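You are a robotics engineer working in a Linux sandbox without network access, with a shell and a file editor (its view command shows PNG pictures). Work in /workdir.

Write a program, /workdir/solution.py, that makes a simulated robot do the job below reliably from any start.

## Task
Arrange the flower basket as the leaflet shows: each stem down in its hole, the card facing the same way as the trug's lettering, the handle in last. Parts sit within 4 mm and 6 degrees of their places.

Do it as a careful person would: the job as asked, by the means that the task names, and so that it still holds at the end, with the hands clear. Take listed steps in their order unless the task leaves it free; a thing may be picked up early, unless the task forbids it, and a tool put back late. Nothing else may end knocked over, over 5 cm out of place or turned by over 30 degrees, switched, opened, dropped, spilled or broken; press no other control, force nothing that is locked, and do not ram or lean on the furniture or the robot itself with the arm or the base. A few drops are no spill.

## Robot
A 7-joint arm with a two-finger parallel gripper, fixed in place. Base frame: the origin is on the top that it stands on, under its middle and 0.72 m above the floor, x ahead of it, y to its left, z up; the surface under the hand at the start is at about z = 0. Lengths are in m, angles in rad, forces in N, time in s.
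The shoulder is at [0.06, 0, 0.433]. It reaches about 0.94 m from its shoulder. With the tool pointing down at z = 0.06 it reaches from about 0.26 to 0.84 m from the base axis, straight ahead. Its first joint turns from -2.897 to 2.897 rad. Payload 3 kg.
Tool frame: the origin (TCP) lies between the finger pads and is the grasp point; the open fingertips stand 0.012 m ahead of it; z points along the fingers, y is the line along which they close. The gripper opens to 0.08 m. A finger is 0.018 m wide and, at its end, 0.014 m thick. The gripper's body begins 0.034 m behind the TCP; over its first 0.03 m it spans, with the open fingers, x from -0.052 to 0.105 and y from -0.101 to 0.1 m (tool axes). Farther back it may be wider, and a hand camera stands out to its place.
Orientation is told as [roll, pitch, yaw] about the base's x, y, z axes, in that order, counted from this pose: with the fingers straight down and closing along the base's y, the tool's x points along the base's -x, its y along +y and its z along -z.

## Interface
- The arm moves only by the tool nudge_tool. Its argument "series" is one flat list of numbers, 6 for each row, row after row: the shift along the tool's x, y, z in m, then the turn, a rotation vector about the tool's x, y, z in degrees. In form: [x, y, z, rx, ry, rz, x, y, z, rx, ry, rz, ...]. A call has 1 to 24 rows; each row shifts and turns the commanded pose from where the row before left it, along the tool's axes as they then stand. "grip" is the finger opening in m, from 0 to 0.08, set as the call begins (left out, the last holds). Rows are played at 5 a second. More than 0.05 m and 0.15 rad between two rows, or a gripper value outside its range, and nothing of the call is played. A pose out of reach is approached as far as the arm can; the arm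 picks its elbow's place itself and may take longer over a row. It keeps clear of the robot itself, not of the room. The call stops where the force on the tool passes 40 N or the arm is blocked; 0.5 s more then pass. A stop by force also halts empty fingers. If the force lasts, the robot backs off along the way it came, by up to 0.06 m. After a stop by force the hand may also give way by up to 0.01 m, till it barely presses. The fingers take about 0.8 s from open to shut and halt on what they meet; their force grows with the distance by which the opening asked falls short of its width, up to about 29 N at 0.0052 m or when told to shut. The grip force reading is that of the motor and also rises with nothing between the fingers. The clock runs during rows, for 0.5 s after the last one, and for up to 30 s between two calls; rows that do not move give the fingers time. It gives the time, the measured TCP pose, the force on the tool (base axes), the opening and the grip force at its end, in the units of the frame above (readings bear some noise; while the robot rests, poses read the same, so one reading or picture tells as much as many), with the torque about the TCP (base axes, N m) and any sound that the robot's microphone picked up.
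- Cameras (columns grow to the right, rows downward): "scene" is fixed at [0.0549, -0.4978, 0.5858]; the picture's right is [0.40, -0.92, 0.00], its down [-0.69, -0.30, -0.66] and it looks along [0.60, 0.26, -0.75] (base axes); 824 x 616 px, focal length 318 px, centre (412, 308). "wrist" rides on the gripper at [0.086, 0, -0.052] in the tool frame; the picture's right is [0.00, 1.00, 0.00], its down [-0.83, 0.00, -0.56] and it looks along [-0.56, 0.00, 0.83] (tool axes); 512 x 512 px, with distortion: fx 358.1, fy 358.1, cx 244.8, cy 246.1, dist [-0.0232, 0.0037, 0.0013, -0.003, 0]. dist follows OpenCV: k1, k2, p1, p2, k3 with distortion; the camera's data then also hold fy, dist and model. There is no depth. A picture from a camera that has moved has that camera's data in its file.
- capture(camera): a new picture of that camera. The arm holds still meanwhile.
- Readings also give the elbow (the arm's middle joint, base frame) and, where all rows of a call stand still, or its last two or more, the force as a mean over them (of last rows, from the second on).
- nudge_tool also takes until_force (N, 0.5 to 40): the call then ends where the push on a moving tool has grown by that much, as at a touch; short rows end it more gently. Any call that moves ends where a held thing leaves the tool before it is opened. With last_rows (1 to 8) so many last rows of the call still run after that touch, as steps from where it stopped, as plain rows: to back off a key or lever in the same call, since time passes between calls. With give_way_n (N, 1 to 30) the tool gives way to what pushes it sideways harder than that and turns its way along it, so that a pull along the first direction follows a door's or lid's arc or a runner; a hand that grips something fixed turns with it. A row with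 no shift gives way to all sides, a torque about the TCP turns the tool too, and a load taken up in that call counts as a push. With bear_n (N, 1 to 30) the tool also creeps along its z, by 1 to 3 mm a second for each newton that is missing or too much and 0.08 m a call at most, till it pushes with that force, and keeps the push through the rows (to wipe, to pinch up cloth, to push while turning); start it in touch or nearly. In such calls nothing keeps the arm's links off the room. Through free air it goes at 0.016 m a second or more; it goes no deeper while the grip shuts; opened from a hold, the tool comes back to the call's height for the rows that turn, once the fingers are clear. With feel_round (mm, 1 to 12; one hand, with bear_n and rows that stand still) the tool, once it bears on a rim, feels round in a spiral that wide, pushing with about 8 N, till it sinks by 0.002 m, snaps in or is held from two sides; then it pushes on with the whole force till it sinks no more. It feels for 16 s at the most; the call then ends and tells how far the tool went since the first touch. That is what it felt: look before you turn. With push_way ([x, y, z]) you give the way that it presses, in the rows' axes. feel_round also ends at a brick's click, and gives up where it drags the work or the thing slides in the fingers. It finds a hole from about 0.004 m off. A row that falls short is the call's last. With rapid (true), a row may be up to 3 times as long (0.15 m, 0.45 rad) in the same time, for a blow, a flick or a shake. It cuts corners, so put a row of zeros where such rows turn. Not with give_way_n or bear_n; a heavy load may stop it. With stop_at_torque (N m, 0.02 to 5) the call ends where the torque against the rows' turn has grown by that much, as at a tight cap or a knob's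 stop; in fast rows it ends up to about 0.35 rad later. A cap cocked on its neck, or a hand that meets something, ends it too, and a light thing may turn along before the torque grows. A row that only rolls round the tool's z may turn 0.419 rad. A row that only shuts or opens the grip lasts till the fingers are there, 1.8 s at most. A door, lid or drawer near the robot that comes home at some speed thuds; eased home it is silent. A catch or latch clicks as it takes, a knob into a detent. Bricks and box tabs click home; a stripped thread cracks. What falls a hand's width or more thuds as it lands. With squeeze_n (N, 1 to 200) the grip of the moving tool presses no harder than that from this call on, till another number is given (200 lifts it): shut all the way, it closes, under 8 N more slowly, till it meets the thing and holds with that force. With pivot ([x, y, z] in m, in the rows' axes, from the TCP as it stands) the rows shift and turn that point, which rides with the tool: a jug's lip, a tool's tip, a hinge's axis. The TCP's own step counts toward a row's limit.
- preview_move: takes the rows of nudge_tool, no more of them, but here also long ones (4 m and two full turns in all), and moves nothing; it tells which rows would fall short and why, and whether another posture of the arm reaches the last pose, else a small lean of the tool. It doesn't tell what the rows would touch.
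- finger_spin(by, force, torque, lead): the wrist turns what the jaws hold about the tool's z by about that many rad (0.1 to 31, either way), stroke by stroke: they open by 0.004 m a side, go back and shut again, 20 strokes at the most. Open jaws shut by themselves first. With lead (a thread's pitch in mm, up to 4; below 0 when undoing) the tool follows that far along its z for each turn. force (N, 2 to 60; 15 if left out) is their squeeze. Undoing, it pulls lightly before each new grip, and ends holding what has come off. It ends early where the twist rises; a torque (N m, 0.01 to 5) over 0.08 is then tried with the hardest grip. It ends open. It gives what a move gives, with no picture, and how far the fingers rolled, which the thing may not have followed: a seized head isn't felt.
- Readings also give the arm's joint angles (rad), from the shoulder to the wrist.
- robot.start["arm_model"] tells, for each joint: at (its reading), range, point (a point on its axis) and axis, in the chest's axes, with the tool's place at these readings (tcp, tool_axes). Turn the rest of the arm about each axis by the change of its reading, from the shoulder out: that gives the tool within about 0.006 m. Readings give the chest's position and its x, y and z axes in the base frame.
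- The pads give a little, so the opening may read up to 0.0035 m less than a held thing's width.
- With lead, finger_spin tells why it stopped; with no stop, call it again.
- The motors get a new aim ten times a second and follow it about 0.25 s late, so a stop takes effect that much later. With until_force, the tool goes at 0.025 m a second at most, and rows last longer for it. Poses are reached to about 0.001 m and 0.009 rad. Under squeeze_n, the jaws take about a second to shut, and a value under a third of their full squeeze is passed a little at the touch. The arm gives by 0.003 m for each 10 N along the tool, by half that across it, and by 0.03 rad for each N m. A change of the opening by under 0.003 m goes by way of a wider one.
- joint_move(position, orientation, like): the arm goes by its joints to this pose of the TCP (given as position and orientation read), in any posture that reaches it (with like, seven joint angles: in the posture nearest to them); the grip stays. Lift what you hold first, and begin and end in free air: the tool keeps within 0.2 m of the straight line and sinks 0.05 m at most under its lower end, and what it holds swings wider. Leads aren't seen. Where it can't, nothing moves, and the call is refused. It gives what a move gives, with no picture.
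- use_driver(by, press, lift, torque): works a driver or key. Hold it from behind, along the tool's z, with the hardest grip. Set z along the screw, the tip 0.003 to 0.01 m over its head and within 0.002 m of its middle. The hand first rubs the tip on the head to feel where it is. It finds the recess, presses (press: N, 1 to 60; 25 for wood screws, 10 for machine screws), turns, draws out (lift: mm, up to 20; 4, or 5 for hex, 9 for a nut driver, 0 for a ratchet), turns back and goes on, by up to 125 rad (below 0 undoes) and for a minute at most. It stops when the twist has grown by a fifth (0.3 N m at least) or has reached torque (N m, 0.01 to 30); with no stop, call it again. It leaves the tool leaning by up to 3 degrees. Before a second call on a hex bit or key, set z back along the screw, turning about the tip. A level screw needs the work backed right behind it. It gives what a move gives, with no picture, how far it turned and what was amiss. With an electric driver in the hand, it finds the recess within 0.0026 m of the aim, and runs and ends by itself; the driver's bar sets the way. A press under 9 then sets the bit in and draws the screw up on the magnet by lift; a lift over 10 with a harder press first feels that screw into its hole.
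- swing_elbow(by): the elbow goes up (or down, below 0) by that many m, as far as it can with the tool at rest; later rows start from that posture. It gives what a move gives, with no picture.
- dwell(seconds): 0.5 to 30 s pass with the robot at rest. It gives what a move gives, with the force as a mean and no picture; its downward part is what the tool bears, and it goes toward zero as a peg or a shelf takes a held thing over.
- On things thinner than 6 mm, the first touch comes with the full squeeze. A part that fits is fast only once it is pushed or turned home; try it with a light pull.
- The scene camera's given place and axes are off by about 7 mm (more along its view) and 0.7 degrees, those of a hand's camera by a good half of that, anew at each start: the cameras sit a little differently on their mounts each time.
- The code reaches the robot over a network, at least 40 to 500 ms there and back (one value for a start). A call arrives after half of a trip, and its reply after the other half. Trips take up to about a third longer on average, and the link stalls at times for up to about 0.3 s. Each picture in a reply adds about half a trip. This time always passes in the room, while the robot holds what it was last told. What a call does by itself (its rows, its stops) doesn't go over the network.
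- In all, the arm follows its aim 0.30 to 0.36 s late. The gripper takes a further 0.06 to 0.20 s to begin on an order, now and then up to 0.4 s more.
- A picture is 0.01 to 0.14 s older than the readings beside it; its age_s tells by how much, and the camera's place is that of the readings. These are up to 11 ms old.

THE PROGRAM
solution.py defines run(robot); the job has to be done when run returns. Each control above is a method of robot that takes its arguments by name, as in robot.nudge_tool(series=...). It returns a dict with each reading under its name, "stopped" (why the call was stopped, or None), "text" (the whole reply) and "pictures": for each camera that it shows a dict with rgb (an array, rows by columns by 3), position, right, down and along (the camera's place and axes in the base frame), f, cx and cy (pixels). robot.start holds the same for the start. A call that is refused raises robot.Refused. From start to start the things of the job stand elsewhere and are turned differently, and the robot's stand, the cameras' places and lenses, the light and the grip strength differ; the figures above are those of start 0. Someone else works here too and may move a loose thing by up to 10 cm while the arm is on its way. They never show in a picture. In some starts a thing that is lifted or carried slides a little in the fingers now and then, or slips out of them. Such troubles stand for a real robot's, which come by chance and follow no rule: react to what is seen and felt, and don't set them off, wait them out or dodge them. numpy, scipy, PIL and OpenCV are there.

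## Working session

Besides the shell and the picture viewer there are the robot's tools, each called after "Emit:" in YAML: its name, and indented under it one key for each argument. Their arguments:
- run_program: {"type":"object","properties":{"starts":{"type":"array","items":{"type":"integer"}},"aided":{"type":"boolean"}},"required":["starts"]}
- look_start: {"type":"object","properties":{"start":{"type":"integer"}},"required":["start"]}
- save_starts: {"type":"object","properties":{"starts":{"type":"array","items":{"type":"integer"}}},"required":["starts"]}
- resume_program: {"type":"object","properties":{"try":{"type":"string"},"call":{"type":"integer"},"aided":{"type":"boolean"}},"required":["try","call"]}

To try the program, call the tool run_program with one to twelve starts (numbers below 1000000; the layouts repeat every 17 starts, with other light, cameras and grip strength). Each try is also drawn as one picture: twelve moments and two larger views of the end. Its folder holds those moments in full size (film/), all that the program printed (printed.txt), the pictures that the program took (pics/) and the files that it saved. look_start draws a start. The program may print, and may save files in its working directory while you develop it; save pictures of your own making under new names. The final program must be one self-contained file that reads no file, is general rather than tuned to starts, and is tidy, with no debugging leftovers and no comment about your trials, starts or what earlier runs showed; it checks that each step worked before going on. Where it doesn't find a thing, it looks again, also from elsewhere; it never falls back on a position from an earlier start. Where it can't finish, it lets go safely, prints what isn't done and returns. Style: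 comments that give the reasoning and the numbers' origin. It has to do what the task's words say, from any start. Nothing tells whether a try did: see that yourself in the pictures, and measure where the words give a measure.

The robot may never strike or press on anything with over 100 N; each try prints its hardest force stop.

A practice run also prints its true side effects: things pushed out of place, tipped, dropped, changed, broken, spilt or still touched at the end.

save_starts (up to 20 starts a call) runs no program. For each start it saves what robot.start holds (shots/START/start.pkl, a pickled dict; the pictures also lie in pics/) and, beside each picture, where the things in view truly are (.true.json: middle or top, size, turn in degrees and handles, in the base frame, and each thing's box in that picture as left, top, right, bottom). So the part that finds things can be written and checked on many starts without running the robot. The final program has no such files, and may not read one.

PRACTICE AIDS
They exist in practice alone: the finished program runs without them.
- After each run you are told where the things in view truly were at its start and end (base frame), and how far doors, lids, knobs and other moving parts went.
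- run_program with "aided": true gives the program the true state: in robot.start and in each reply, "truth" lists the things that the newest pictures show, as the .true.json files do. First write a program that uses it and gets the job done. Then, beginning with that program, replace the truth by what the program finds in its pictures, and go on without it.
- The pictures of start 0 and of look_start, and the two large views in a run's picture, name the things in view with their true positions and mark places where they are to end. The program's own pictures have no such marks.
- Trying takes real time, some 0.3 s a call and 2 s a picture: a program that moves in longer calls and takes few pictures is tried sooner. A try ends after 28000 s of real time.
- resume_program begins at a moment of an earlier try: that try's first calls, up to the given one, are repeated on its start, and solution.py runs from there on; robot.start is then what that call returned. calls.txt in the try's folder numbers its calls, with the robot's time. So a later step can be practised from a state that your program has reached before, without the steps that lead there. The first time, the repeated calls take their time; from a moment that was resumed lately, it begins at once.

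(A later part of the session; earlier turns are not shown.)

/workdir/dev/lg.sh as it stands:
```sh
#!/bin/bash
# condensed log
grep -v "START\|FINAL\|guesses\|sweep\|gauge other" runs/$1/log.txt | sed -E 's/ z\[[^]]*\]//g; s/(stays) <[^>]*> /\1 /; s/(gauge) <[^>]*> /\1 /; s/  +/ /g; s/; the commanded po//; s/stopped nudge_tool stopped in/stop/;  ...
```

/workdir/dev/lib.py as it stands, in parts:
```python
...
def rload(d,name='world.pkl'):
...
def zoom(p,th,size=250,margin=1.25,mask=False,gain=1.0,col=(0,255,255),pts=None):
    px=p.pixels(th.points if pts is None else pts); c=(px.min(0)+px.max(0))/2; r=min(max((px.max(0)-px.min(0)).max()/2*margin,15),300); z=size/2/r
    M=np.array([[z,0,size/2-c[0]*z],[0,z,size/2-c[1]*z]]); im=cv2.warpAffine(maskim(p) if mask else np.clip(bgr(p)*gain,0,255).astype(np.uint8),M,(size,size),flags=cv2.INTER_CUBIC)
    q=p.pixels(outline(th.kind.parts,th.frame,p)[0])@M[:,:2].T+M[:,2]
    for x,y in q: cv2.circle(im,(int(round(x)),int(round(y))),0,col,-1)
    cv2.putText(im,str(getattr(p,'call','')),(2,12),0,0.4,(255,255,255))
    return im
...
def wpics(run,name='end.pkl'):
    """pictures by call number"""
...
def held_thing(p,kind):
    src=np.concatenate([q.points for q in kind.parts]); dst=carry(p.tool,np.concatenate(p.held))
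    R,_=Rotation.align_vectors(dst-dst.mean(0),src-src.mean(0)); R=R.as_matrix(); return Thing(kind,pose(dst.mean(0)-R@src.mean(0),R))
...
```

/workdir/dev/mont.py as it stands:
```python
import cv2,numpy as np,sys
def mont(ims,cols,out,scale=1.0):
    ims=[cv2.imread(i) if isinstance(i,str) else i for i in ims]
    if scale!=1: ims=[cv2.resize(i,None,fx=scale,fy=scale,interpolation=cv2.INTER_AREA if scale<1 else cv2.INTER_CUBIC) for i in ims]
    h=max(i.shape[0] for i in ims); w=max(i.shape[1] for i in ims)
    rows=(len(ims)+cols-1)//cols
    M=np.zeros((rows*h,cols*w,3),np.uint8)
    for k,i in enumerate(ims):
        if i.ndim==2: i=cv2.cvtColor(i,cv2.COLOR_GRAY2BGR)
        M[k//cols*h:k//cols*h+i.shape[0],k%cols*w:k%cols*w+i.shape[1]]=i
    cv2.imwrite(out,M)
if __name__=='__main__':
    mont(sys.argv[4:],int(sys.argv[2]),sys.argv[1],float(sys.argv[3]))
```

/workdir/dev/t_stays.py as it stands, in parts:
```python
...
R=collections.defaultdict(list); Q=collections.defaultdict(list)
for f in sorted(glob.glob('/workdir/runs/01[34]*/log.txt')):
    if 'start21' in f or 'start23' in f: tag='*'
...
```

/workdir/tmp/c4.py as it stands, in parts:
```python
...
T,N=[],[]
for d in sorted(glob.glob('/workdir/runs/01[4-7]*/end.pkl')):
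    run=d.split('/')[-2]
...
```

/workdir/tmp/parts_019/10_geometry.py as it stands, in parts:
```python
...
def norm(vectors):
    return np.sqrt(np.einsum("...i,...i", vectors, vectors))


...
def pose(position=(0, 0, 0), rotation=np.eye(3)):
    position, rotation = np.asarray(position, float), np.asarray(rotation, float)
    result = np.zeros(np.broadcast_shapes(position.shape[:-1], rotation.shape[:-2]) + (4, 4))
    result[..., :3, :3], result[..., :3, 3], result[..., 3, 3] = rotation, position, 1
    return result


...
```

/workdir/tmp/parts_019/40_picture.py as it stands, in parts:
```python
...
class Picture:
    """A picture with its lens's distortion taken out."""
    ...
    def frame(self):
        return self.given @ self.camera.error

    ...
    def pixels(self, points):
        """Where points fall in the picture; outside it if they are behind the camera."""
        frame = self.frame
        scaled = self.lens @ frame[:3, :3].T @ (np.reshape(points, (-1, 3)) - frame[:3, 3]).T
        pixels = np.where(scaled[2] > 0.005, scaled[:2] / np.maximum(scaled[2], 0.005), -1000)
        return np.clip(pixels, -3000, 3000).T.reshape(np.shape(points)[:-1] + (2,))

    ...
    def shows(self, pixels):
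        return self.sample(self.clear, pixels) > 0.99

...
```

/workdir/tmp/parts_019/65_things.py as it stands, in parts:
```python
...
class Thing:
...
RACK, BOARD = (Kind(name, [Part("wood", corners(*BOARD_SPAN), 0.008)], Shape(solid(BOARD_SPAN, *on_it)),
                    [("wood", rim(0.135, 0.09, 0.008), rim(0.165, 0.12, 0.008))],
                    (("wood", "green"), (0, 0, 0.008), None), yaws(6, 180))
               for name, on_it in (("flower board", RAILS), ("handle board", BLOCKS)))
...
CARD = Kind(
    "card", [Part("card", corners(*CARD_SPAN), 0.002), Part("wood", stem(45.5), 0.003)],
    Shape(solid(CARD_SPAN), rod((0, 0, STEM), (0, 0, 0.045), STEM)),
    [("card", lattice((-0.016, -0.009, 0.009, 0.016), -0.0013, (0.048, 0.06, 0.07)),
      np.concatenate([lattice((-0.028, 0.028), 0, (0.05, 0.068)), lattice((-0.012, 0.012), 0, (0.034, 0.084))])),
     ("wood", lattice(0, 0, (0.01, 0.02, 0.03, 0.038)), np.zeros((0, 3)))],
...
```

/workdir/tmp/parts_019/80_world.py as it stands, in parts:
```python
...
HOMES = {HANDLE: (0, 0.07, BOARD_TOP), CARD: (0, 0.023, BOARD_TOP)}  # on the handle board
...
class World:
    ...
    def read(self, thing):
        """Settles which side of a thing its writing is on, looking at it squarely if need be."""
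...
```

```bash
cd /workdir; sed -n 266,305p parts/80_world*.py; dev/lg.sh 019_start51 175 | grep -v "rows \[\|went \[\|POSTURE\|follow\|big <" | head -70
```

```text
        others = np.array([thing.middle for thing in self.things] + [np.zeros(3)])
        self.things += self._big_things(lambda: search_leaflet(pictures, others), 1, 0.5)
        return bool(self.all_of(LEAFLET))

    def _calibrate(self):
        """The trug's sharp edges, seen from all round, show how the camera sits on the hand."""
        trug = self.one(TRUG)
        # Till they are seen, the handle and the card are taken to stand in their blocks, where
        # they are most in the way. Of the rest, a lavender in the rack is highest.
        self.things += [Thing(kind, self.home(kind)) for kind in HOMES]
        self.unseen, directions = 0.16, cone(0, 0.25, 0.5, 0.75, 0.95)
        hidden = self.screens(trug).hides(trug.anchor + directions, trug.points).mean(1)
        for wish in unit([(0, -1, 1), (0, 0, 1), (0, 1, 1), (1, 0, 1.5), (-1, 0, 1.5)]):
            costs = 6 * (1 - directions @ trug.frame[:3, :3] @ wish) + 3 * hidden
            self.look(trug.anchor, directions, costs, (0.28, 0.34))
        match, = fit_outlines([Fit(trug, showing(self.eyes.pictures, trug.anchor), FLAT)], REACHES, self.eyes.wrist)
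        note("calibrated", trug, match.found, self.eyes.wrist.error[:3, 3], turn_of(self.eyes.wrist.error[:3, :3]))
        if match.found < 0.4 or not self.read(trug):
            raise Trouble("the trug and its lettering could not be made out")

    def _find_parts(self):
        """From afar a board may be 2 cm off, so each is found again once it has been seen from near."""
        rack, board = self.one(RACK), self.one(BOARD)
        for each in rack, board:
            self.follow(each)
        for thing in self.all_of(*HOMES):
            self.near_views(thing)
        self.follow(board)
        for thing in self.all_of(*HOMES):
            if not self.confirm(thing):
                self.things.remove(thing)
        middles = np.vstack([points for thing in self.all_of(TRUG, RACK) for points in (thing.points, thing.middle)])
        self.sweep(self.around(middles, 0.13), 2, 0.36)
        self.follow(rack)
        self._find_missing(middles, (0.13, 0.25, 0.45))

    def _find_missing(self, points, margins):
        """Searches ever farther round some points till all the basket's parts are known."""
        for margin in margins:
            if not self.missing():
[40|96|16] calibrated <trug [ 0.238 -0.425 0.025] err[ 0.2 -0.4 0. ] dtilt0 dyaw-0.4> 0.957 [-0.0004 0.0046 0.0045] [-0.0002 0.0039 -0.0051]
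[59|131|25] settle <handle [ 0.323 -0.688 0.109] err[-0.6 -0.2 -0. ] dtilt0 dyaw0.2> 2 0.317 0.666 [0.43 0.51 0.51]
[61|136|27] settle <card [ 0.28 -0.703 0.045] err[ 1.2 0.3 -0. ] dtilt5 dyaw1.0> 2 0.838 0.88 [ 0.63 0.63 -0.05 0.51 0.51]
[74|161|35] settle <brick [ 0.205 -0.728 0.037] err[0.3 0.5 0. ] dtilt0 dyaw-179.7> 2 0.907 0.968 [0.84 0.84 0.29 0.93 0.38 0.29 0.93 0.37]
[76|170|38] settle <sunflower [0.401 0.038 0.015] err[ 0.3 -0.2 0.3] dtilt-0> 2 0.634 0.827 [0.65 0.18 0.73 0.51 0.73]
[78|177|42] settle <daisy [ 0.415 -0.268 0.012] err[-0.1 0. -0.2] dtilt0> 2 0.675 0.805 [0.65 0.62 0.06 0.72 0.41 0.33 0.72 0.55]
[83|187|44] settle <daisy [ 0.233 -0.116 0.094] FALSE? dtilt-26> 2 0.262 0.17 [-0.3 -0.08 -0.23]
[86|193|46] settle <daisy [ 0.218 -0.119 0.02 ] err[ 0.3 -0.4 -0.2] dtilt0> 2 0.65 0.815 [0.64 0.64 0.07 0.53 0.72 0.27 0.54 0.72]
[91|210|51] settle <red rose [ 0.465 -0.087 0.01 ] err[-0.5 -0.4 0.1] dtilt-1> 2 0.671 0.972 [0.81 0.43 0.22 0.89 0.89 0.68]
[95|217|53] settle <red rose [ 0.356 -0.046 0.023] err[ 0.2 -0.5 -0. ] dtilt0> 2 0.771 0.972 [0.81 0.81 0.01 0.9 0.91]
[103|240|59] settle <pink rose [ 0.431 -0.47 0.015] err[0.3 0.4 0.2] dtilt-0> 2 0.611 0.969 [0.79 0.82 0.12 0.64 0.87 0.51 0.44 0.64 0.87]
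[105|245|61] settle <pink rose [ 0.152 -0.257 0.01 ] err[-0.4 -1.1 1.1] dtilt-1> 2 0.597 0.708 [0.54 0. 0.31 0.6 0.61]
[105|245|65] settle <lavender [ 0.383 -0.094 0.08 ] err[ 0.1 0. -0.5] dtilt-0> 3 0.693 0.749 [ 0.52 0.52 -0.09 0.59 0.59]
[105|245|66] settle <lavender [ 0.382 -0.195 0.08 ] err[-0.1 0.4 -0.5] dtilt-1> 2 0.678 0.66 [0.47 0.3 0.49 0.5 0.51]
[105|245|78] PLAN brick in the trug 0.445 <brick [ 0.205 -0.728 0.037] err[0.3 0.5 0. ] dtilt0 dyaw-179.7> 0/w54/z54/o80
[109|270|79] stays <brick [ 0.205 -0.727 0.037] err[ 0.3 0.9 -0. ] dtilt0 dyaw-179.7> 1 0.941 1 0.000481
[111|276|79] reached <brick [ 0.205 -0.727 0.037] err[ 0.3 0.9 -0. ] dtilt0 dyaw-179.7> [-0.2 0.5 -0. ] [-0.8 -0.4 0.2]
[112|278|79] gripped 0.0534 0.054
[118|291|81] gauge rigid 1.2 0.896
[118|291|81] gauge <brick [ 0.2 -0.424 0.11 ] err[-0.6 0.7 -0. ] dtilt1 dyaw0.5> [0. 0.3 0.3] [-0.6 0.1 -0.1] 0.0534
[120|293|81] stays <trug [ 0.238 -0.425 0.025] err[ 0.2 -0.4 0. ] dtilt0 dyaw-0.4> 2 0 0 0
[125|300|81] above <brick [ 0.239 -0.425 0.084] err[-0.5 -0.1 -0.5] dtilt0 dyaw0.4>
[127|307|81] felt <brick [ 0.238 -0.424 0.041] err[-0.2 0.8 -0.7] dtilt0 dyaw0.4> [ 0.3 -1.3] depth 37.7 of 0.038 [-1.2 -0.4 -0.3] False False
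[134|319|83] stays <trug [ 0.238 -0.426 0.025] err[ 0.2 -0.5 0. ] dtilt0 dyaw-0.4> 2 0.707 0.85 0.000273
[134|319|83] stays <brick [ 0.239 -0.424 0.041] err[0.6 0.6 0. ] dtilt0 dyaw0.3> 2 0.877 0.561 0.00185
[134|319|83] stays <brick [ 0.239 -0.424 0.041] err[0.8 0.7 0. ] dtilt0 dyaw0.2> 2 0.912 0.561 0.000359
[134|319|84] PLAN card in hole 3 of the front row 0.126 <card [ 0.28 -0.703 0.045] err[ 1.2 0.3 -0. ] dtilt5 dyaw1.0> 9/w40/z66/o58
[138|328|85] stays <card [ 0.28 -0.703 0.045] err[ 1.1 0.4 -0.1] dtilt5 dyaw1.1> 1 0.734 0.806 0.000172
[140|333|85] reached <card [ 0.28 -0.703 0.045] err[ 1.1 0.4 -0.1] dtilt5 dyaw1.1> [ 0.3 -0.4 0.4] [ 0.2 -0.2 0. ]
[141|334|85] gripped 0.0396 0.04
[147|346|86] gauge rigid 0.869 0.818
[147|346|86] gauge <card [ 0.215 -0.412 0.149] err[-0.6 3. -0.4] dtilt-3 dyaw0.4> [-0.9 0.1 0.8] [ 0.3 -2.3 0. ] 0.0396
[149|348|86] stays <trug [ 0.238 -0.425 0.025] err[0.2 0. 0. ] dtilt0 dyaw-0.3> 2 0.712 0.645 0.0006
[149|348|86] stays <brick [ 0.238 -0.425 0.041] err[ 0.4 0.4 -0. ] dtilt0 dyaw0.4> 2 0.948 0.548 0.00137
[154|355|86] above <card [ 0.24 -0.441 0.112] err[-0.8 3.4 -0.8] dtilt-7 dyaw0.5>
[155|358|86] stop row 12: touch [0.8, -0.2, 0.4]
[155|358|86] felt <card [ 0.24 -0.44 0.106] err[-0.5 2.8 -0.6] dtilt-7 dyaw0.6> [-0.2 0.6] depth 0.572 of 0.028 [ 0.8 -0.2 0.4] False True
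[161|365|86] above <card [ 0.24 -0.442 0.109] err[-0.3 2.6 -0.6] dtilt-7 dyaw0.5>
[162|367|86] stop row 7: touchs [0.4, -0.1, 1.6]
[162|367|86] felt <card [ 0.24 -0.442 0.106] err[-0.7 3. -0.9] dtilt-7 dyaw0.5> [1.6 0.2] depth 0.867 of 0.028 [ 0.4 -0.1 1.6] False True
[168|375|86] above <card [ 0.24 -0.441 0.111] err[ 0.1 2.6 -0.3] dtilt-7 dyaw0.6>
[169|377|86] stop row 8: touchs [0.3, 0.4, 0.0]
[169|377|86] felt <card [ 0.24 -0.441 0.106] err[-0.4 3.1 -0.7] dtilt-7 dyaw0.6> [ 0.4 -0.4] depth 0.667 of 0.028 [0.3 0.4 0. ] False True
[172|381|86] above <card [ 0.239 -0.436 0.11 ] err[-0.5 3. -0.3] dtilt-7 dyaw0.6>
[173|384|86] stop row 10: touch [-0.4, 0.1, 0.4]
[173|384|86] felt <card [ 0.239 -0.437 0.105] err[-0.5 3. -0.5] dtilt-7 dyaw0.6> [-3.5 -0.1] depth 2.47 of 0.028 [-0.4 0.1 0.4] False True
[179|391|86] above <card [ 0.239 -0.435 0.111] err[-0. 3.3 -1.4] dtilt-7 dyaw0.5>
[181|396|86] stop row 9: touchs [1.1, 0.4, 0.2]
[181|396|86] felt <card [ 0.239 -0.435 0.089] err[-0.5 3.2 -0.5] dtilt-7 dyaw0.0> [-5.9 -0.9] depth 18.5 of 0.028 [1.1 0.4 0.2] False True
[193|415|89] stays <trug [ 0.238 -0.425 0.025] err[-0.1 -0.3 0. ] dtilt0 dyaw-0.4> 3 0.905 0.969 0.000616
[193|415|89] stays <brick [ 0.238 -0.426 0.041] err[ 0.3 -0.2 0. ] dtilt0 dyaw0.5> 3 0.965 0.738 0.00143
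[193|415|90] stays <daisy [ 0.415 -0.268 0.012] err[-0.1 -0.2 -0.2] dtilt0> 2 0.732 1 0.000206
[193|415|90] stays <pink rose [ 0.431 -0.47 0.015] err[0.3 0.2 0.1] dtilt-0> 3 0.949 1 0.000305
[193|415|90] stays <pink rose [ 0.152 -0.257 0.01 ] err[-0.4 -0.6 1.1] dtilt-1> 2 0.946 1 0.000603
[195|420|90] gauge rigid 0.872 0.828
[195|420|90] gauge <card [ 0.207 -0.407 0.199] err[-0.5 3.6 -0.2] dtilt-6 dyaw0.3> [-0.5 0. 0.2] [ 0. -0.6 0. ] 0.0396
[197|422|91] stays <trug [ 0.238 -0.425 0.025] err[ 0.2 -0.4 0. ] dtilt0 dyaw-0.4> 2 0.613 0.794 0.000304
[197|422|91] stays <brick [ 0.238 -0.426 0.041] err[0.2 0.1 0. ] dtilt0 dyaw0.5> 2 0.921 0.552 0.000599
[202|429|91] above <card [ 0.24 -0.442 0.112] err[-0.3 4. -0.9] dtilt-7 dyaw0.7>
[203|432|91] stop row 11: touch [1.2, 0.5, 0.9]
[203|432|91] felt <card [ 0.238 -0.441 0.106] err[-0.5 3.4 -0.7] dtilt-7 dyaw0.7> [-1.6 -1.3] depth 0.66 of 0.028 [1.2 0.5 0.9] False True
[209|439|91] above <card [ 0.24 -0.442 0.11 ] err[-0.2 3.6 -0.5] dtilt-8 dyaw0.2>
[210|442|91] stop row 8: touchs [1.3, 0.1, 1.8]
[210|442|91] felt <card [ 0.24 -0.443 0.106] err[ 0. 3.7 -0.8] dtilt-7 dyaw0.2> [1.4 0.2] depth 0.779 of 0.028 [1.3 0.1 1.8] False True
[216|449|91] above <card [ 0.239 -0.442 0.109] err[-0.9 3.4 -0.8] dtilt-8 dyaw-0.3>
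[217|451|91] stop row 9: touchs [0.3, -0.6, 1.3]
[217|451|91] felt <card [ 0.24 -0.442 0.106] err[-0.1 3.4 -1. ] dtilt-8 dyaw-0.3> [-0. 0.3] depth 1 of 0.028 [ 0.3 -0.6 1.3] False True
[223|459|91] above <card [ 0.237 -0.442 0.11 ] err[-0.7 3.9 -0.2] dtilt-8 dyaw0.3>
[224|461|91] stop row 10: touch [-0.4, 0.6, 0.7]
[224|461|91] felt <card [ 0.237 -0.442 0.106] err[-0.2 3.6 -0.9] dtilt-8 dyaw0.4> [ 0.2 -3.2] depth 0.881 of 0.028 [-0.4 0.6 0.7] False True
```

```bash
cd /workdir; cat dev/x_log.py | head -120; cat dev/lib.py | head -120
```

```text
# ---- development only ----
import pickle as _pickle, time as _time, traceback as _tb
np.set_printoptions(suppress=True,precision=4,linewidth=200)
_LOG=open('log.txt','w'); _S=dict(t=0.0,truth=[],calls=0,pics=[],cap=1750)
_MID={'trug':(0,0,.025),'brick':(0,0,.029),'flower board':(0,0,.017),'handle board':(0,0,.018),'leaflet':(0,.0965,.133),'handle':(0,0,.101),'card':(0,0,.037),'red rose':(0,0,.036),'pink rose':(0,0,.036),'daisy':(0,0,.054),'sunflower':(0,0,.071),'lavender':(0,0,.0725)}
_KEY={'handle':'cane','red rose':'red ch','pink rose':'pink ch','daisy':'daisy','sunflower':'sunfl','lavender':'lavender'}
def _vs(th):
    n=th.kind.name; c=carry(th.frame,_MID[n]); L=[t for t in _S['truth'] if _KEY.get(n,n) in t['name']]
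    s='<%s %s z%s'%(n,np.round(c,3),np.round(th.frame[:3,2],2))
    if L:
        t=min(L,key=lambda t:norm(c-t['centre'])); e=1000*(c-t['centre'])
        s+=' err%s'%np.round(e,1) if norm(e)<40 else ' FALSE?'
        s+=' dtilt%.0f'%(np.degrees(np.arccos(np.clip(th.frame[2,2],-1,1)))-t.get('tilt',0))
        if n in('trug','brick','card','handle','leaflet') or 'board' in n: s+=' dyaw%.1f'%((np.degrees(yaw_of(th.frame))-t['yaw']+180)%360-180)
    return s+'>'
def note(*words):
    def f(w):
        if isinstance(w,Thing): return _vs(w)
        if isinstance(w,(float,np.floating)): return '%.3g'%w
        return str(w)
    print('[%d|%.0f|%.0f]'%(_S['calls'],_S['t'],_time.process_time()),*map(f,words),file=_LOG,flush=True)
class _Spy:
    def __init__(s,robot): s.r=robot; s.Refused=robot.Refused; s.start=robot.start; s._take(robot.start)
    def _take(s,o):
        _S['t']=o.get('time',_S['t']) or _S['t']
        new=o.get('truth') or []
        names=[t['name'] for t in new]
        old=[u for u in _S['truth'] if u['name'] not in names or ('chenille' in u['name'] and 'sunfl' not in u['name'] and names.count(u['name'])<2 and all(t['name']!=u['name'] or norm(np.subtract(t['centre'],u['centre']))>0.004 for t in new))]
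        _S['truth']=list(new)+old[:40]
    def __getattr__(s,name):
        def call(**k):
            _S['calls']+=1
            if _S['t']>_S['cap'] or _time.process_time()>1500: _S['cap']+=40; raise Trouble('dev cap')
            try: o=getattr(s.r,name)(**k)
            except s.r.Refused as e:
                note('REFUSED',name,str(e)[:150],{a:np.round(b,3) for a,b in k.items() if a!='series'}); raise
            s._take(o)
            if name=='joint_move' and np.abs(np.subtract(o['joint angles'],k['like'])).max()>0.15: note('  POSTURE off',np.round(np.subtract(o['joint angles'],k['like']),2))
            if o.get('stopped'): note('  stopped',name,str(o['stopped'])[:90],o.get('wrist_force'))
            if o.get('sound') or 'thud' in o.get('text',''): note('  SOUND',[l for l in o.get('text','').split('\n') if 'thud' in l or 'sound' in l])
            return o
        return call
_snap=Eyes.shoot
def _snap2(self):
    p=_snap(self); p.call=_S['calls']; _S['pics'].append(dict(call=p.call,tool=self.arm.tool,width=self.arm.width,joints=self.arm.joints,truth=_S['truth'],held=self.held)); return p
Eyes.shoot=_snap2
def _dump(world,name):
    _pickle.dump(dict(things=[(t.kind.name,t.frame) for t in world.things],walls=tuple(world.walls),error=world.eyes.wrist.error,balance=world.eyes.wrist.balance,pics=_S['pics'],truth=_S['truth'],joints=world.arm.joints,call=_S['calls']),open(name,'wb'))
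import glob,pickle,json,sys,os,time
sys.path.insert(0,'/workdir/dev')
from mont import mont
for f in sorted(glob.glob('/workdir/parts/*.py')): exec(compile(open(f).read(),f,'exec'))
np.set_printoptions(suppress=True,linewidth=200,precision=4)
def blank_fingers(picture, tool, width):
    for middle, half, _ in zip(*hand_boxes(width, body=False)): picture.blank(carry(tool, corners(middle - half, middle + half)))
def start_of(i): return pickle.load(open(f'/workdir/shots/{i}/start.pkl','rb'))
DATA={int(d.split('start')[1].split('/')[0]):d for d in sorted(glob.glob('/workdir/runs/00[89]_start*/data.pkl'))}
def load(i):
    S=pickle.load(open(DATA[i],'rb')); w=Camera(); pics=[]; T=[]
    for s in S:
        s['data']['rgb']=cv2.imdecode(s['data']['rgb'],1)
        if s['cam']=='wrist':
            p=Picture(s['data'],w); p.tool=s['tool']; p.width=s['width']; p.tag=s['tag']; p.joints=s['joints']; blank_fingers(p,p.tool,p.width); pics.append(p)
        for t in s['truth']:
            if not any(t['name']==u['name'] and norm(np.subtract(t['centre'],u['centre']))<0.004 for u in T): T.append(t)
    return pics,T
def tframe(T,name):
    t=[t for t in T if name in t['name']][0]; return flat_pose(*t['centre'][:2],np.radians(t['yaw']),t['foot_top_z'][0])
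def bgr(p): return np.ascontiguousarray(p.rgb[...,::-1])
def crop(im,c,r,z=1):
    M=np.array([[z,0,r*z-c[0]*z],[0,z,r*z-c[1]*z]],float); return cv2.warpAffine(im,M,(int(2*r*z),int(2*r*z)),flags=cv2.INTER_CUBIC)
def cload(i):
    pics,T=load(i); pics[0].camera.error=pickle.load(open('/workdir/dev/cal.pkl','rb'))[i]; return pics,T
def rect(p,frame,u,v,xr,yr,res,grid=0.01,gain=1.0):
    """plane through frame's origin spanned by local axes u,v"""
    X,Y=np.meshgrid(np.arange(xr[0],xr[1],res),np.arange(yr[1],yr[0],-res))
    P=carry(frame,X[...,None]*np.array(u,float)+Y[...,None]*np.array(v,float))
    im=cv2.remap(bgr(p),p.pixels(P).astype(np.float32),None,cv2.INTER_CUBIC)
    im=np.clip(im*gain,0,255).astype(np.uint8)
    if grid:
        for x in np.arange(np.ceil(xr[0]/grid),xr[1]/grid):
            c=int(round((x*grid-xr[0])/res)); cv2.line(im,(c,0),(c,5),(0,255,255))
            if x%2==0: cv2.putText(im,'%d'%round(x*grid*1000),(c-10,15),0,0.3,(0,255,255))
            for y in np.arange(np.ceil(yr[0]/grid),yr[1]/grid):
                r=int(round((yr[1]-y*grid)/res)); im[min(r,im.shape[0]-1),min(c,im.shape[1]-1)]=(0,255,255)
        for y in np.arange(np.ceil(yr[0]/grid),yr[1]/grid):
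            r=int(round((yr[1]-y*grid)/res)); cv2.line(im,(0,r),(5,r),(0,255,255))
            if y%2==0: cv2.putText(im,'%d'%round(y*grid*1000),(6,r+3),0,0.3,(0,255,255))
    return im
KN={'trug':TRUG,'brick':BRICK,'flower board':RACK,'handle board':BOARD,'leaflet':LEAFLET,'cane':HANDLE,'card':CARD,'red':RED_ROSE,'pink':PINK_ROSE,'daisy':DAISY,'sunfl':SUNFLOWER,'laven':LAVENDER}
MID={'trug':(0,0,.025),'brick':(0,0,.029),'flower board':(0,0,.017),'handle board':(0,0,.018),'leaflet':(0,.0965,.133),'cane':(0,0,.101),'card':(0,0,.037),'red':(0,0,.036),'pink':(0,0,.036),'daisy':(0,0,.054),'sunfl':(0,0,.071),'laven':(0,0,.0725)}
def terr(T,n,th):
    c=carry(th.frame,MID[n]); L=[t for t in T if n in t['name'] or ('board' in n and 'board' in t['name'])]
    if not L: return None,None
    t=min(L,key=lambda t:norm(c-t['centre'])); return c-t['centre'],t
PAL={'blue':(255,100,0),'green':(0,200,0),'wood':(40,90,140),'yellow':(0,255,255),'purple':(255,0,160),'pink':(200,150,255),'red':(0,0,255),'pale':(255,255,255)}
def maskim(p):
    im=np.zeros(p.rgb.shape,np.float32)
    for k,c in PAL.items():
        m=p.mask(k)[...,None]/255.; im=im*(1-m)+m*np.array(c)
    return (im*(p.clear[...,None]>0)).astype(np.uint8)
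def draw(im,p,th,col=(0,255,255)):
    pts,_,_=outline(th.kind.parts,th.frame,p)
    for x,y in p.pixels(pts):
        if 0<=x<im.shape[1]-1 and 0<=y<im.shape[0]-1: im[int(round(y)),int(round(x))]=col
    return im
KINDS={k.name:k for k in KN.values()}
def rload(d,name='world.pkl'):
    d=d if '/' in d else '/workdir/runs/'+d
    W=pickle.load(open(d+'/'+name,'rb')); cam=Camera(); cam.error=W['error']; cam.balance=W['balance']; pics=[]
    files=sorted(glob.glob(d+'/pics/*_wrist.png'),key=lambda f:int(os.path.basename(f).split('_')[0]))
    for m,f in zip(W['pics'],files[1:]):
        j=json.load(open(f[:-3]+'json')); j['rgb']=cv2.imread(f)[...,::-1]
        p=Picture(j,cam); p.__dict__.update(m); blank_fingers(p,p.tool,p.width); pics.append(p)
    W['things']=[Thing(KINDS[n],f) for n,f in W['things']]
    return pics,W
def zoom(p,th,size=250,margin=1.25,mask=False,gain=1.0,col=(0,255,255),pts=None):
    px=p.pixels(th.points if pts is None else pts); c=(px.min(0)+px.max(0))/2; r=min(max((px.max(0)-px.min(0)).max()/2*margin,15),300); z=size/2/r
    M=np.array([[z,0,size/2-c[0]*z],[0,z,size/2-c[1]*z]]); im=cv2.warpAffine(maskim(p) if mask else np.clip(bgr(p)*gain,0,255).astype(np.uint8),M,(size,size),flags=cv2.INTER_CUBIC)
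    q=p.pixels(outline(th.kind.parts,th.frame,p)[0])@M[:,:2].T+M[:,2]
    for x,y in q: cv2.circle(im,(int(round(x)),int(round(y))),0,col,-1)
    cv2.putText(im,str(getattr(p,'call','')),(2,12),0,0.4,(255,255,255))
    return im
class FakeEyes: pass
def rworld(run,name='world.pkl'):
    pics,W=rload(run,name); st=start_of(int(run.split('start')[1])%17)
    class R: start=st
    arm=Arm(R); arm.joints=W['joints']; arm.tool=arm.aim=arm.chain.forward(arm.joints[None])[0]
    e=FakeEyes(); e.pictures=pics; w=World(arm,e); w.things=W['things']; w.walls=Shape(*W['walls']); w.truth=W['truth']; w.unseen=0.08
    return w
def wpics(run,name='end.pkl'):
    """pictures by call number"""
    d='/workdir/runs/'+run; W=pickle.load(open(d+'/'+name,'rb')); cam=Camera(); cam.error=W['error']; cam.balance=W['balance']; out={}
    files=sorted(glob.glob(d+'/pics/*_wrist.png'),key=lambda f:int(os.path.basename(f).split('_')[0]))[1:]
    js=[json.load(open(f[:-3]+'json')) for f in files]; i=0
    for m in W['pics']:
        eye=carry(m['tool'],(0.086,0,-0.052))
        while i<len(files) and norm(eye-js[i]['position'])>0.004: i+=1
        if i==len(files): break
        j=dict(js[i]); j['rgb']=cv2.imread(files[i])[...,::-1]; i+=1
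        p=Picture(j,cam); p.__dict__.update(m); blank_fingers(p,p.tool,p.width); out[m['call']]=p
    W['things']=[Thing(KINDS[n],f) for n,f in W['things']]
    return out,W
def held_thing(p,kind):
    src=np.concatenate([q.points for q in kind.parts]); dst=carry(p.tool,np.concatenate(p.held))
    R,_=Rotation.align_vectors(dst-dst.mean(0),src-src.mean(0)); R=R.as_matrix(); return Thing(kind,pose(dst.mean(0)-R@src.mean(0),R))
def topmap(things,c,r=0.3,size=500,walls=None,extra=()):
    im=np.full((size,size,3),60,np.uint8); s=size/2/r
    P=lambda p:(np.column_stack([size/2-(p[:,1]-c[1])*s,size/2-(p[:,0]-c[0])*s])).round().astype(np.int32)
    COL={'trug':(200,120,40),'brick':(40,160,40),'red rose':(0,0,255),'pink rose':(200,150,255),'daisy':(255,255,255),'sunflower':(0,230,255),'lavender':(255,60,170),'handle':(60,140,200),'card':(220,220,220),'leaflet':(180,180,180)}
    items=[(STAND,(110,110,110))]+([(walls,(30,30,90))] if walls else [])+[(t.shape(),COL.get(t.kind.name,(70,110,150))) for t in sorted(things,key=lambda t:t.kind not in CARRIERS)]+[(e,(0,255,0)) for e in extra]
    for sh,col in items:
        for f,h in sh.boxes:
            H=cv2.convexHull(P(carry(f,corners(-h,h))))
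            if col!=(0,255,0): cv2.fillConvexPoly(im,H,col)
            cv2.polylines(im,[H],True,(0,0,0) if col!=(0,255,0) else col,1)
        for b,p in zip(sh.balls,P(sh.balls[:,:3])): cv2.circle(im,tuple(map(int,p)),max(int(b[3]*s),1),col,-1)
    return im
def handshape(tool,opening):
    m,h,_=hand_boxes(opening); return Shape(list(zip(tool@pose(m),h)))
```

```bash
cd /workdir; grep -n "CARD" parts/65_things.py parts/72_search.py | head -20; sed -n '/^def card\|^CARD/,+16p' parts/65_things.py | head -50; for r in 51 52 53 54 56 57 58 59 60 61 66 72; do echo "== $r"; dev/lg.sh 019_start$r 175 | grep "settle <card\|gauge <card\|above <card" | head -3; done
```

```text
parts/65_things.py:164:CARD_SPAN = (-0.02, -0.0026, 0.0455), (0.02, 0, 0.074)
parts/65_things.py:165:CARD = Kind(
parts/65_things.py:166:    "card", [Part("card", corners(*CARD_SPAN), 0.002), Part("wood", stem(45.5), 0.003)],
parts/65_things.py:167:    Shape(solid(CARD_SPAN), rod((0, 0, STEM), (0, 0, 0.045), STEM)),
CARD_SPAN = (-0.02, -0.0026, 0.0455), (0.02, 0, 0.074)
CARD = Kind(
    "card", [Part("card", corners(*CARD_SPAN), 0.002), Part("wood", stem(45.5), 0.003)],
    Shape(solid(CARD_SPAN), rod((0, 0, STEM), (0, 0, 0.045), STEM)),
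    [("card", lattice((-0.016, -0.009, 0.009, 0.016), -0.0013, (0.048, 0.06, 0.07)),
      np.concatenate([lattice((-0.028, 0.028), 0, (0.05, 0.068)), lattice((-0.012, 0.012), 0, (0.034, 0.084))])),
     ("wood", lattice(0, 0, (0.01, 0.02, 0.03, 0.038)), np.zeros((0, 3)))],
    (("card",), (0, 0, 0.06), 0.017), leaning(6), end_on=(1.5, 0, 2), writing=(0.016, 0.0026, 0.053))

# Flowers: origin at the stem's tip, z toward the head. A search tries 1500 even directions.
_RISE = np.linspace(-0.9999, 0.9999, 1500)
_AXES = heading(np.arange(1500) * 2.39996) * np.sqrt(1 - _RISE[:, None] ** 2) + _RISE[:, None] * UP
ANY_AXIS = spin(unit(np.cross(UP, _AXES)) * np.arccos(_RISE)[:, None])


def flower(name, colours, calyx, head, drum):
    """A flower from the (z, radius) profiles of its calyx and its head, in mm. To the touch the
== 51
[61|136|27] settle <card [ 0.28 -0.703 0.045] err[ 1.2 0.3 -0. ] dtilt5 dyaw1.0> 2 0.838 0.88 [ 0.63 0.63 -0.05 0.51 0.51]
[147|346|86] gauge <card [ 0.215 -0.412 0.149] err[-0.6 3. -0.4] dtilt-3 dyaw0.4> [-0.9 0.1 0.8] [ 0.3 -2.3 0. ] 0.0396
[154|355|86] above <card [ 0.24 -0.441 0.112] err[-0.8 3.4 -0.8] dtilt-7 dyaw0.5>
== 52
[40|64|17] settle <card [ 0.688 -0.155 0.045] err[-0.2 -0.2 -0. ] dtilt-1 dyaw-0.1> 2 0.863 0.815 [0.59 0.59 0.11 0.67 0.67]
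[184|476|138] gauge <card [ 0.374 -0.006 0.165] err[-1.2 -0.1 1.4] dtilt1 dyaw0.7> [-0.7 0.3 -0.9] [-0.6 -0.3 -0.3] 0.0392
[275|708|232] gauge <card [ 0.373 -0.007 0.196] err[-1.5 -0.3 -0.6] dtilt-0 dyaw0.6> [0.5 0.1 1.5] [ 0.4 -0.3 -0.3] 0.0392
== 53
[43|83|17] settle <card [ 0.34 -0.154 0.045] err[-1.3 0.3 -0. ] dtilt-1 dyaw-0.5> 2 0.829 0.767 [0.58 0.57 0.09 0.62 0.62]
== 54
[40|77|17] settle <card [0.328 0.017 0.045] err[-0.6 -1.6 -0. ] dtilt-1 dyaw0.2> 2 0.805 0.882 [0.64 0.26 0.11 0.71 0.71]
== 56
[42|80|18] settle <card [0.352 0.067 0.045] err[-1.1 -0.9 0. ] dtilt-1 dyaw-0.0> 2 0.907 0.776 [0.56 0.56 0.03 0.64 0.64]
[128|320|94] gauge <card [0.106 0.365 0.165] err[-0.3 4.1 0.1] dtilt-2 dyaw-2.9> [-0.3 -0. -0.6] [-0.1 0.1 0.1] 0.0397
[135|330|94] above <card [0.122 0.382 0.112] err[ 0.2 4.7 -0.1] dtilt-0 dyaw-2.4>
== 57
[37|67|15] settle <card [ 0.121 -0.236 0.045] err[-0.1 -0.5 0. ] dtilt-1 dyaw0.9> 2 0.321 0.727 [0.4 0.17 0. 0.49 0.49]
[124|284|99] gauge <card [ 0.273 -0.396 0.468] err[ 0.5 0.5 -0.5] dtilt-0 dyaw0.3> [0. 0. 0.7] [-0.3 -0.3 0. ] 0.0394
[125|284|155] gauge <card [ 0.273 -0.396 0.469] err[ 0.7 0.3 -0.3] dtilt-0 dyaw0.3> [-0.2 -0. -0. ] [-0. -0.2 0. ] 0.0394
== 58
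[45|98|24] settle <card [ 0.352 -0.18 0.045] err[-0.3 -0.1 0. ] dtilt-2 dyaw-0.1> 2 0.734 0.861 [0.61 0.6 0.21 0.68 0.68]
[326|652|121] gauge <card [0.386 0.149 0.165] err[-0.7 0.5 0.4] dtilt-0 dyaw0.7> [-0.5 -0.3 0.4] [ 0.8 -1.3 0.2] 0.0395
[333|661|122] above <card [0.409 0.147 0.112] err[-0.6 0.1 -0.3] dtilt0 dyaw0.7>
== 59
[43|94|21] settle <card [ 0.424 -0.085 0.045] err[-1.2 0.3 -0. ] dtilt-1 dyaw0.6> 2 0.96 0.803 [0.6 0.6 0.21 0.67 0.67]
[129|343|89] gauge <card [0.354 0.271 0.164] err[-0.4 0.2 -1.4] dtilt-1 dyaw0.8> [0.7 0.1 1.6] [-0.4 -0.2 -0.1] 0.0395
[133|350|89] above <card [0.34 0.255 0.112] err[-0.5 0.4 -1.1] dtilt-2 dyaw0.9>
== 60
[42|90|17] settle <card [ 0.213 -0.274 0.045] err[-1. 0.6 -0. ] dtilt-2 dyaw0.2> 2 0.928 0.873 [0.64 0.64 0.12 0.73 0.73]
== 61
[37|78|16] settle <card [0.777 0.376 0.045] err[-0. 0.4 -0.1] dtilt5 dyaw0.0> 2 0.877 0.838 [ 0.6 0.61 -0.01 0.55 0.55]
[107|272|64] gauge <card [0.507 0.256 0.164] err[ 2.5 -1.3 0.5] dtilt-4 dyaw-0.8> [-0.4 -0.2 1. ] [-0. -1.4 -0.1] 0.0397
[114|283|65] above <card [0.487 0.271 0.112] err[ 2.2 -0.3 0.4] dtilt-7 dyaw0.1>
== 66
[41|82|18] settle <card [0.384 0.042 0.045] err[-0.6 -1.3 -0. ] dtilt-2 dyaw-0.3> 2 0.71 0.701 [0.49 0.49 0.2 0.55 0.55]
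== 72
[40|81|19] settle <card [ 0.74 -0.358 0.045] err[ 0.4 -0.6 -0. ] dtilt-1 dyaw0.9> 2 0.853 0.866 [0.62 0.63 0.22 0.71 0.71]
[120|267|80] gauge <card [ 0.624 -0.18 0.189] err[ 0.2 0.4 -0.5] dtilt-2 dyaw0.7> [ 0.3 -0.2 1. ] [ 0.4 -0.1 0.2] 0.0393
[127|275|81] above <card [ 0.542 -0.098 0.112] err[ 0.4 -0.8 -0.9] dtilt-2 dyaw0.0>
```

```bash
cd /workdir; mkdir -p tmp; cat > tmp/v1.py <<'E'
exec(open('dev/lib.py').read())
ims=[]
for run,calls in (('019_start51',None),('019_start61',None)):
    P,W=wpics(run)
    _,W0=rload(run)
    card=[t for t in W0['things'] if t.kind is CARD][0]
    board=[t for t in W0['things'] if t.kind is BOARD][0]
    home=Thing(CARD,board.frame@pose(HOMES[CARD]))
    print(card.frame, home.frame)
    n=0
    for c,p in P.items():
        if c<=W0['call'] and norm(p.eye-card.anchor)<0.4 and p.shows(p.pixels(card.points)).mean()>0.9 and n<2:
            ims.append(zoom(p,card,400)); ims.append(zoom(p,home,400)); n+=1
            print(run,c,[ (t['centre'],t.get('tilt'),t['yaw']) for t in p.truth if 'card' in t['name']][:1])
cv2.imwrite('tmp/v1.png',np.vstack([np.hstack(ims[i:i+4]) for i in range(0,len(ims)//4*4,4)]))
E
export OMP_NUM_THREADS=1; python3 -W ignore tmp/v1.py
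```

```text
[[ 0.3259  0.9394 -0.1062  0.2841]
 [-0.9453  0.3223 -0.0502 -0.7008]
 [-0.0129  0.1168  0.9931  0.0082]
 [ 0.      0.      0.      1.    ]] [[ 0.3151  0.9491  0.      0.2791]
 [-0.9491  0.3151 -0.     -0.7032]
 [-0.     -0.      1.      0.008 ]
 [ 0.      0.      0.      1.    ]]
019_start51 49 [([0.279, -0.703, 0.045], 2, -72.0)]
019_start51 52 [([0.279, -0.703, 0.045], 2, -72.0)]
[[ 0.9742 -0.2226  0.0372  0.7756]
 [ 0.2255  0.9665 -0.1224  0.3809]
 [-0.0087  0.1277  0.9918  0.0082]
 [ 0.      0.      0.      1.    ]] [[ 0.9755 -0.2202  0.      0.7776]
 [ 0.2202  0.9755  0.      0.375 ]
 [-0.     -0.      1.      0.008 ]
 [ 0.      0.      0.      1.    ]]
019_start61 25 [([0.777, 0.376, 0.045], 2, 13.0)]
019_start61 27 [([0.777, 0.376, 0.045], 2, 13.0)]
```

View /workdir/tmp/v1.png

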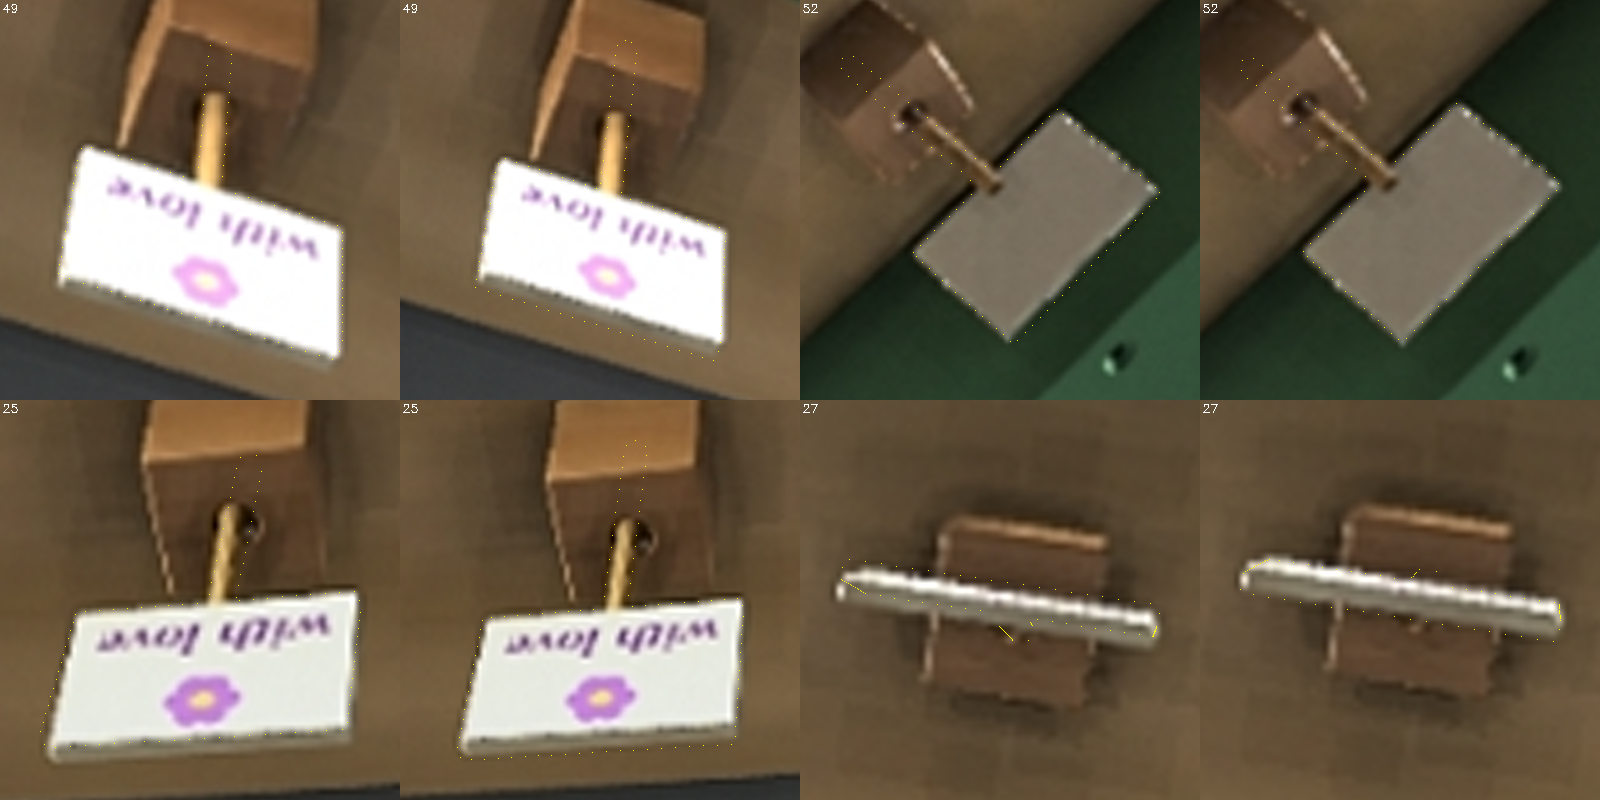

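```bash
cd /workdir; cat > tmp/v2.py <<'E'
exec(open('dev/lib.py').read())
import re
ims=[]; D=[]
for d in sorted(glob.glob('runs/01[0-9]_start*')):
    run=d.split('/')[1]
    if not os.path.exists(d+'/end.pkl') or not os.path.exists(d+'/log.txt'): continue
    calls=[int(l[1:].split('|')[0]) for l in open(d+'/log.txt') if 'gauge <card' in l]
    if not calls: continue
    try: P,W=wpics(run)
    except Exception as e: print(run,e); continue
    for c in list(dict.fromkeys(calls))[:2]:
        if c not in P: continue
        p=P[c]
        try: th=held_thing(p,CARD)
        except Exception as e: print(run,c,e); continue
        t=[t for t in p.truth if 'card' in t['name']][:1]
        q=Picture.__new__(Picture); D.append((run,c,p,th.frame,t))
        print(run,c,round(p.width,4),t and {k:t[0][k] for k in t[0] if k in('centre','tilt','yaw','size','foot_top_z')})
        im=zoom(p,th,260); cv2.putText(im,run,(2,255),0,0.4,(0,255,255)); ims.append(im)
while len(ims)%6: ims.append(ims[0]*0)
cv2.imwrite('tmp/v1.png',np.vstack([np.hstack(ims[i:i+6]) for i in range(0,len(ims),6)][-5:]))
pickle.dump([(r,c,f,t) for r,c,p,f,t in D],open('tmp/cg_index.pkl','wb'))
E
export OMP_NUM_THREADS=1; timeout 550 python3 -W ignore tmp/v2.py | tail -40
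```

```text
012_start0 46 0.0398 {'centre': [0.241, -0.704, 0.136], 'size': [0.04, 0.005, 0.074], 'yaw': -71.0, 'tilt': 2, 'foot_top_z': [0.099, 0.173]}
012_start0 49 0.0398 {'centre': [0.217, -0.445, 0.168], 'size': [0.04, 0.005, 0.074], 'yaw': 6.0, 'tilt': 5, 'foot_top_z': [0.131, 0.205]}
012_start4 47 0.0397 {'centre': [0.712, -0.383, 0.134], 'size': [0.04, 0.005, 0.074], 'yaw': -28.0, 'tilt': 2, 'foot_top_z': [0.097, 0.172]}
012_start4 51 0.0397 {'centre': [0.593, -0.15, 0.167], 'size': [0.04, 0.005, 0.074], 'yaw': -54.0, 'tilt': 1, 'foot_top_z': [0.13, 0.204]}
014_start17 138 0.0397 {'centre': [0.216, -0.418, 0.151], 'size': [0.04, 0.005, 0.074], 'yaw': 5.0, 'tilt': 2, 'foot_top_z': [0.113, 0.188]}
014_start23 118 0.0396 {'centre': [0.405, -0.049, 0.149], 'size': [0.04, 0.005, 0.074], 'yaw': -138.0, 'tilt': 1, 'foot_top_z': [0.112, 0.187]}
014_start24 162 0.0397 {'centre': [0.385, 0.147, 0.164], 'size': [0.04, 0.005, 0.074], 'yaw': 78.0, 'tilt': 2, 'foot_top_z': [0.127, 0.201]}
014_start28 151 0.0394 {'centre': [0.444, -0.004, 0.165], 'size': [0.04, 0.005, 0.074], 'yaw': -133.0, 'tilt': 2, 'foot_top_z': [0.128, 0.202]}
014_start28 1014 0.002 {'centre': [0.473, -0.056, 0.168], 'size': [0.04, 0.005, 0.074], 'yaw': -133.0, 'tilt': 0, 'foot_top_z': [0.13, 0.205]}
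015_start10 41 0.0393 {'centre': [0.504, 0.257, 0.163], 'size': [0.04, 0.005, 0.074], 'yaw': -106.0, 'tilt': 3, 'foot_top_z': [0.126, 0.201]}
015_start11 81 0.0392 {'centre': [0.308, -0.322, 0.233], 'size': [0.04, 0.005, 0.074], 'yaw': 93.0, 'tilt': 3, 'foot_top_z': [0.196, 0.27]}
015_start11 113 0.0397 {'centre': [0.436, -0.018, 0.164], 'size': [0.04, 0.005, 0.074], 'yaw': -132.0, 'tilt': 2, 'foot_top_z': [0.127, 0.201]}
017_start36 127 0.0392 {'centre': [0.285, -0.212, 0.192], 'size': [0.04, 0.005, 0.074], 'yaw': -92.0, 'tilt': 3, 'foot_top_z': [0.154, 0.23]}
017_start38 129 0.0395 {'centre': [0.588, -0.153, 0.24], 'size': [0.04, 0.005, 0.074], 'yaw': -45.0, 'tilt': 16, 'foot_top_z': [0.203, 0.276]}
017_start41 164 0.0396 {'centre': [0.538, -0.185, 0.389], 'size': [0.04, 0.005, 0.074], 'yaw': -19.0, 'tilt': 55, 'foot_top_z': [0.354, 0.424]}
017_start41 165 0.0396 {'centre': [0.538, -0.185, 0.389], 'size': [0.04, 0.005, 0.074], 'yaw': -18.0, 'tilt': 55, 'foot_top_z': [0.354, 0.424]}
017_start42 138 0.0395 {'centre': [0.307, 0.286, 0.197], 'size': [0.04, 0.005, 0.074], 'yaw': -83.0, 'tilt': 2, 'foot_top_z': [0.159, 0.234]}
017_start48 144 0.0394 {'centre': [0.26, -0.279, 0.135], 'size': [0.04, 0.005, 0.074], 'yaw': -141.0, 'tilt': 1, 'foot_top_z': [0.098, 0.172]}
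017_start49 139 0.0388 {'centre': [0.318, 0.386, 0.151], 'size': [0.04, 0.005, 0.074], 'yaw': -91.0, 'tilt': 2, 'foot_top_z': [0.114, 0.188]}
017_start50 129 0.0396 {'centre': [0.32, 0.373, 0.162], 'size': [0.04, 0.005, 0.074], 'yaw': -90.0, 'tilt': 1, 'foot_top_z': [0.125, 0.2]}
019_start51 147 0.0396 {'centre': [0.216, -0.415, 0.149], 'size': [0.04, 0.005, 0.074], 'yaw': 5.0, 'tilt': 5, 'foot_top_z': [0.112, 0.186]}
019_start51 195 0.0396 {'centre': [0.208, -0.411, 0.199], 'size': [0.04, 0.005, 0.074], 'yaw': 5.0, 'tilt': 7, 'foot_top_z': [0.162, 0.237]}
019_start52 184 0.0392 {'centre': [0.375, -0.006, 0.164], 'size': [0.04, 0.005, 0.074], 'yaw': -51.0, 'tilt': 0, 'foot_top_z': [0.127, 0.201]}
019_start52 275 0.0392 {'centre': [0.375, -0.007, 0.197], 'size': [0.04, 0.005, 0.074], 'yaw': -51.0, 'tilt': 1, 'foot_top_z': [0.16, 0.234]}
019_start56 128 0.0397 {'centre': [0.106, 0.361, 0.165], 'size': [0.04, 0.005, 0.074], 'yaw': 177.0, 'tilt': 2, 'foot_top_z': [0.127, 0.202]}
019_start57 124 0.0394 {'centre': [0.272, -0.396, 0.469], 'size': [0.04, 0.005, 0.074], 'yaw': -145.0, 'tilt': 42, 'foot_top_z': [0.439, 0.5]}
019_start57 125 0.0394 {'centre': [0.272, -0.396, 0.469], 'size': [0.04, 0.005, 0.074], 'yaw': -145.0, 'tilt': 42, 'foot_top_z': [0.439, 0.5]}
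019_start58 326 0.0395 {'centre': [0.387, 0.148, 0.165], 'size': [0.04, 0.005, 0.074], 'yaw': 77.0, 'tilt': 2, 'foot_top_z': [0.128, 0.203]}
019_start59 129 0.0395 {'centre': [0.354, 0.271, 0.165], 'size': [0.04, 0.005, 0.074], 'yaw': -84.0, 'tilt': 2, 'foot_top_z': [0.128, 0.202]}
019_start61 107 0.0397 {'centre': [0.504, 0.257, 0.163], 'size': [0.04, 0.005, 0.074], 'yaw': -102.0, 'tilt': 5, 'foot_top_z': [0.126, 0.2]}
019_start61 144 0.0397 {'centre': [0.501, 0.256, 0.163], 'size': [0.04, 0.005, 0.074], 'yaw': -103.0, 'tilt': 6, 'foot_top_z': [0.125, 0.2]}
019_start72 120 0.0393 {'centre': [0.624, -0.18, 0.19], 'size': [0.04, 0.005, 0.074], 'yaw': -55.0, 'tilt': 2, 'foot_top_z': [0.153, 0.228]}
```

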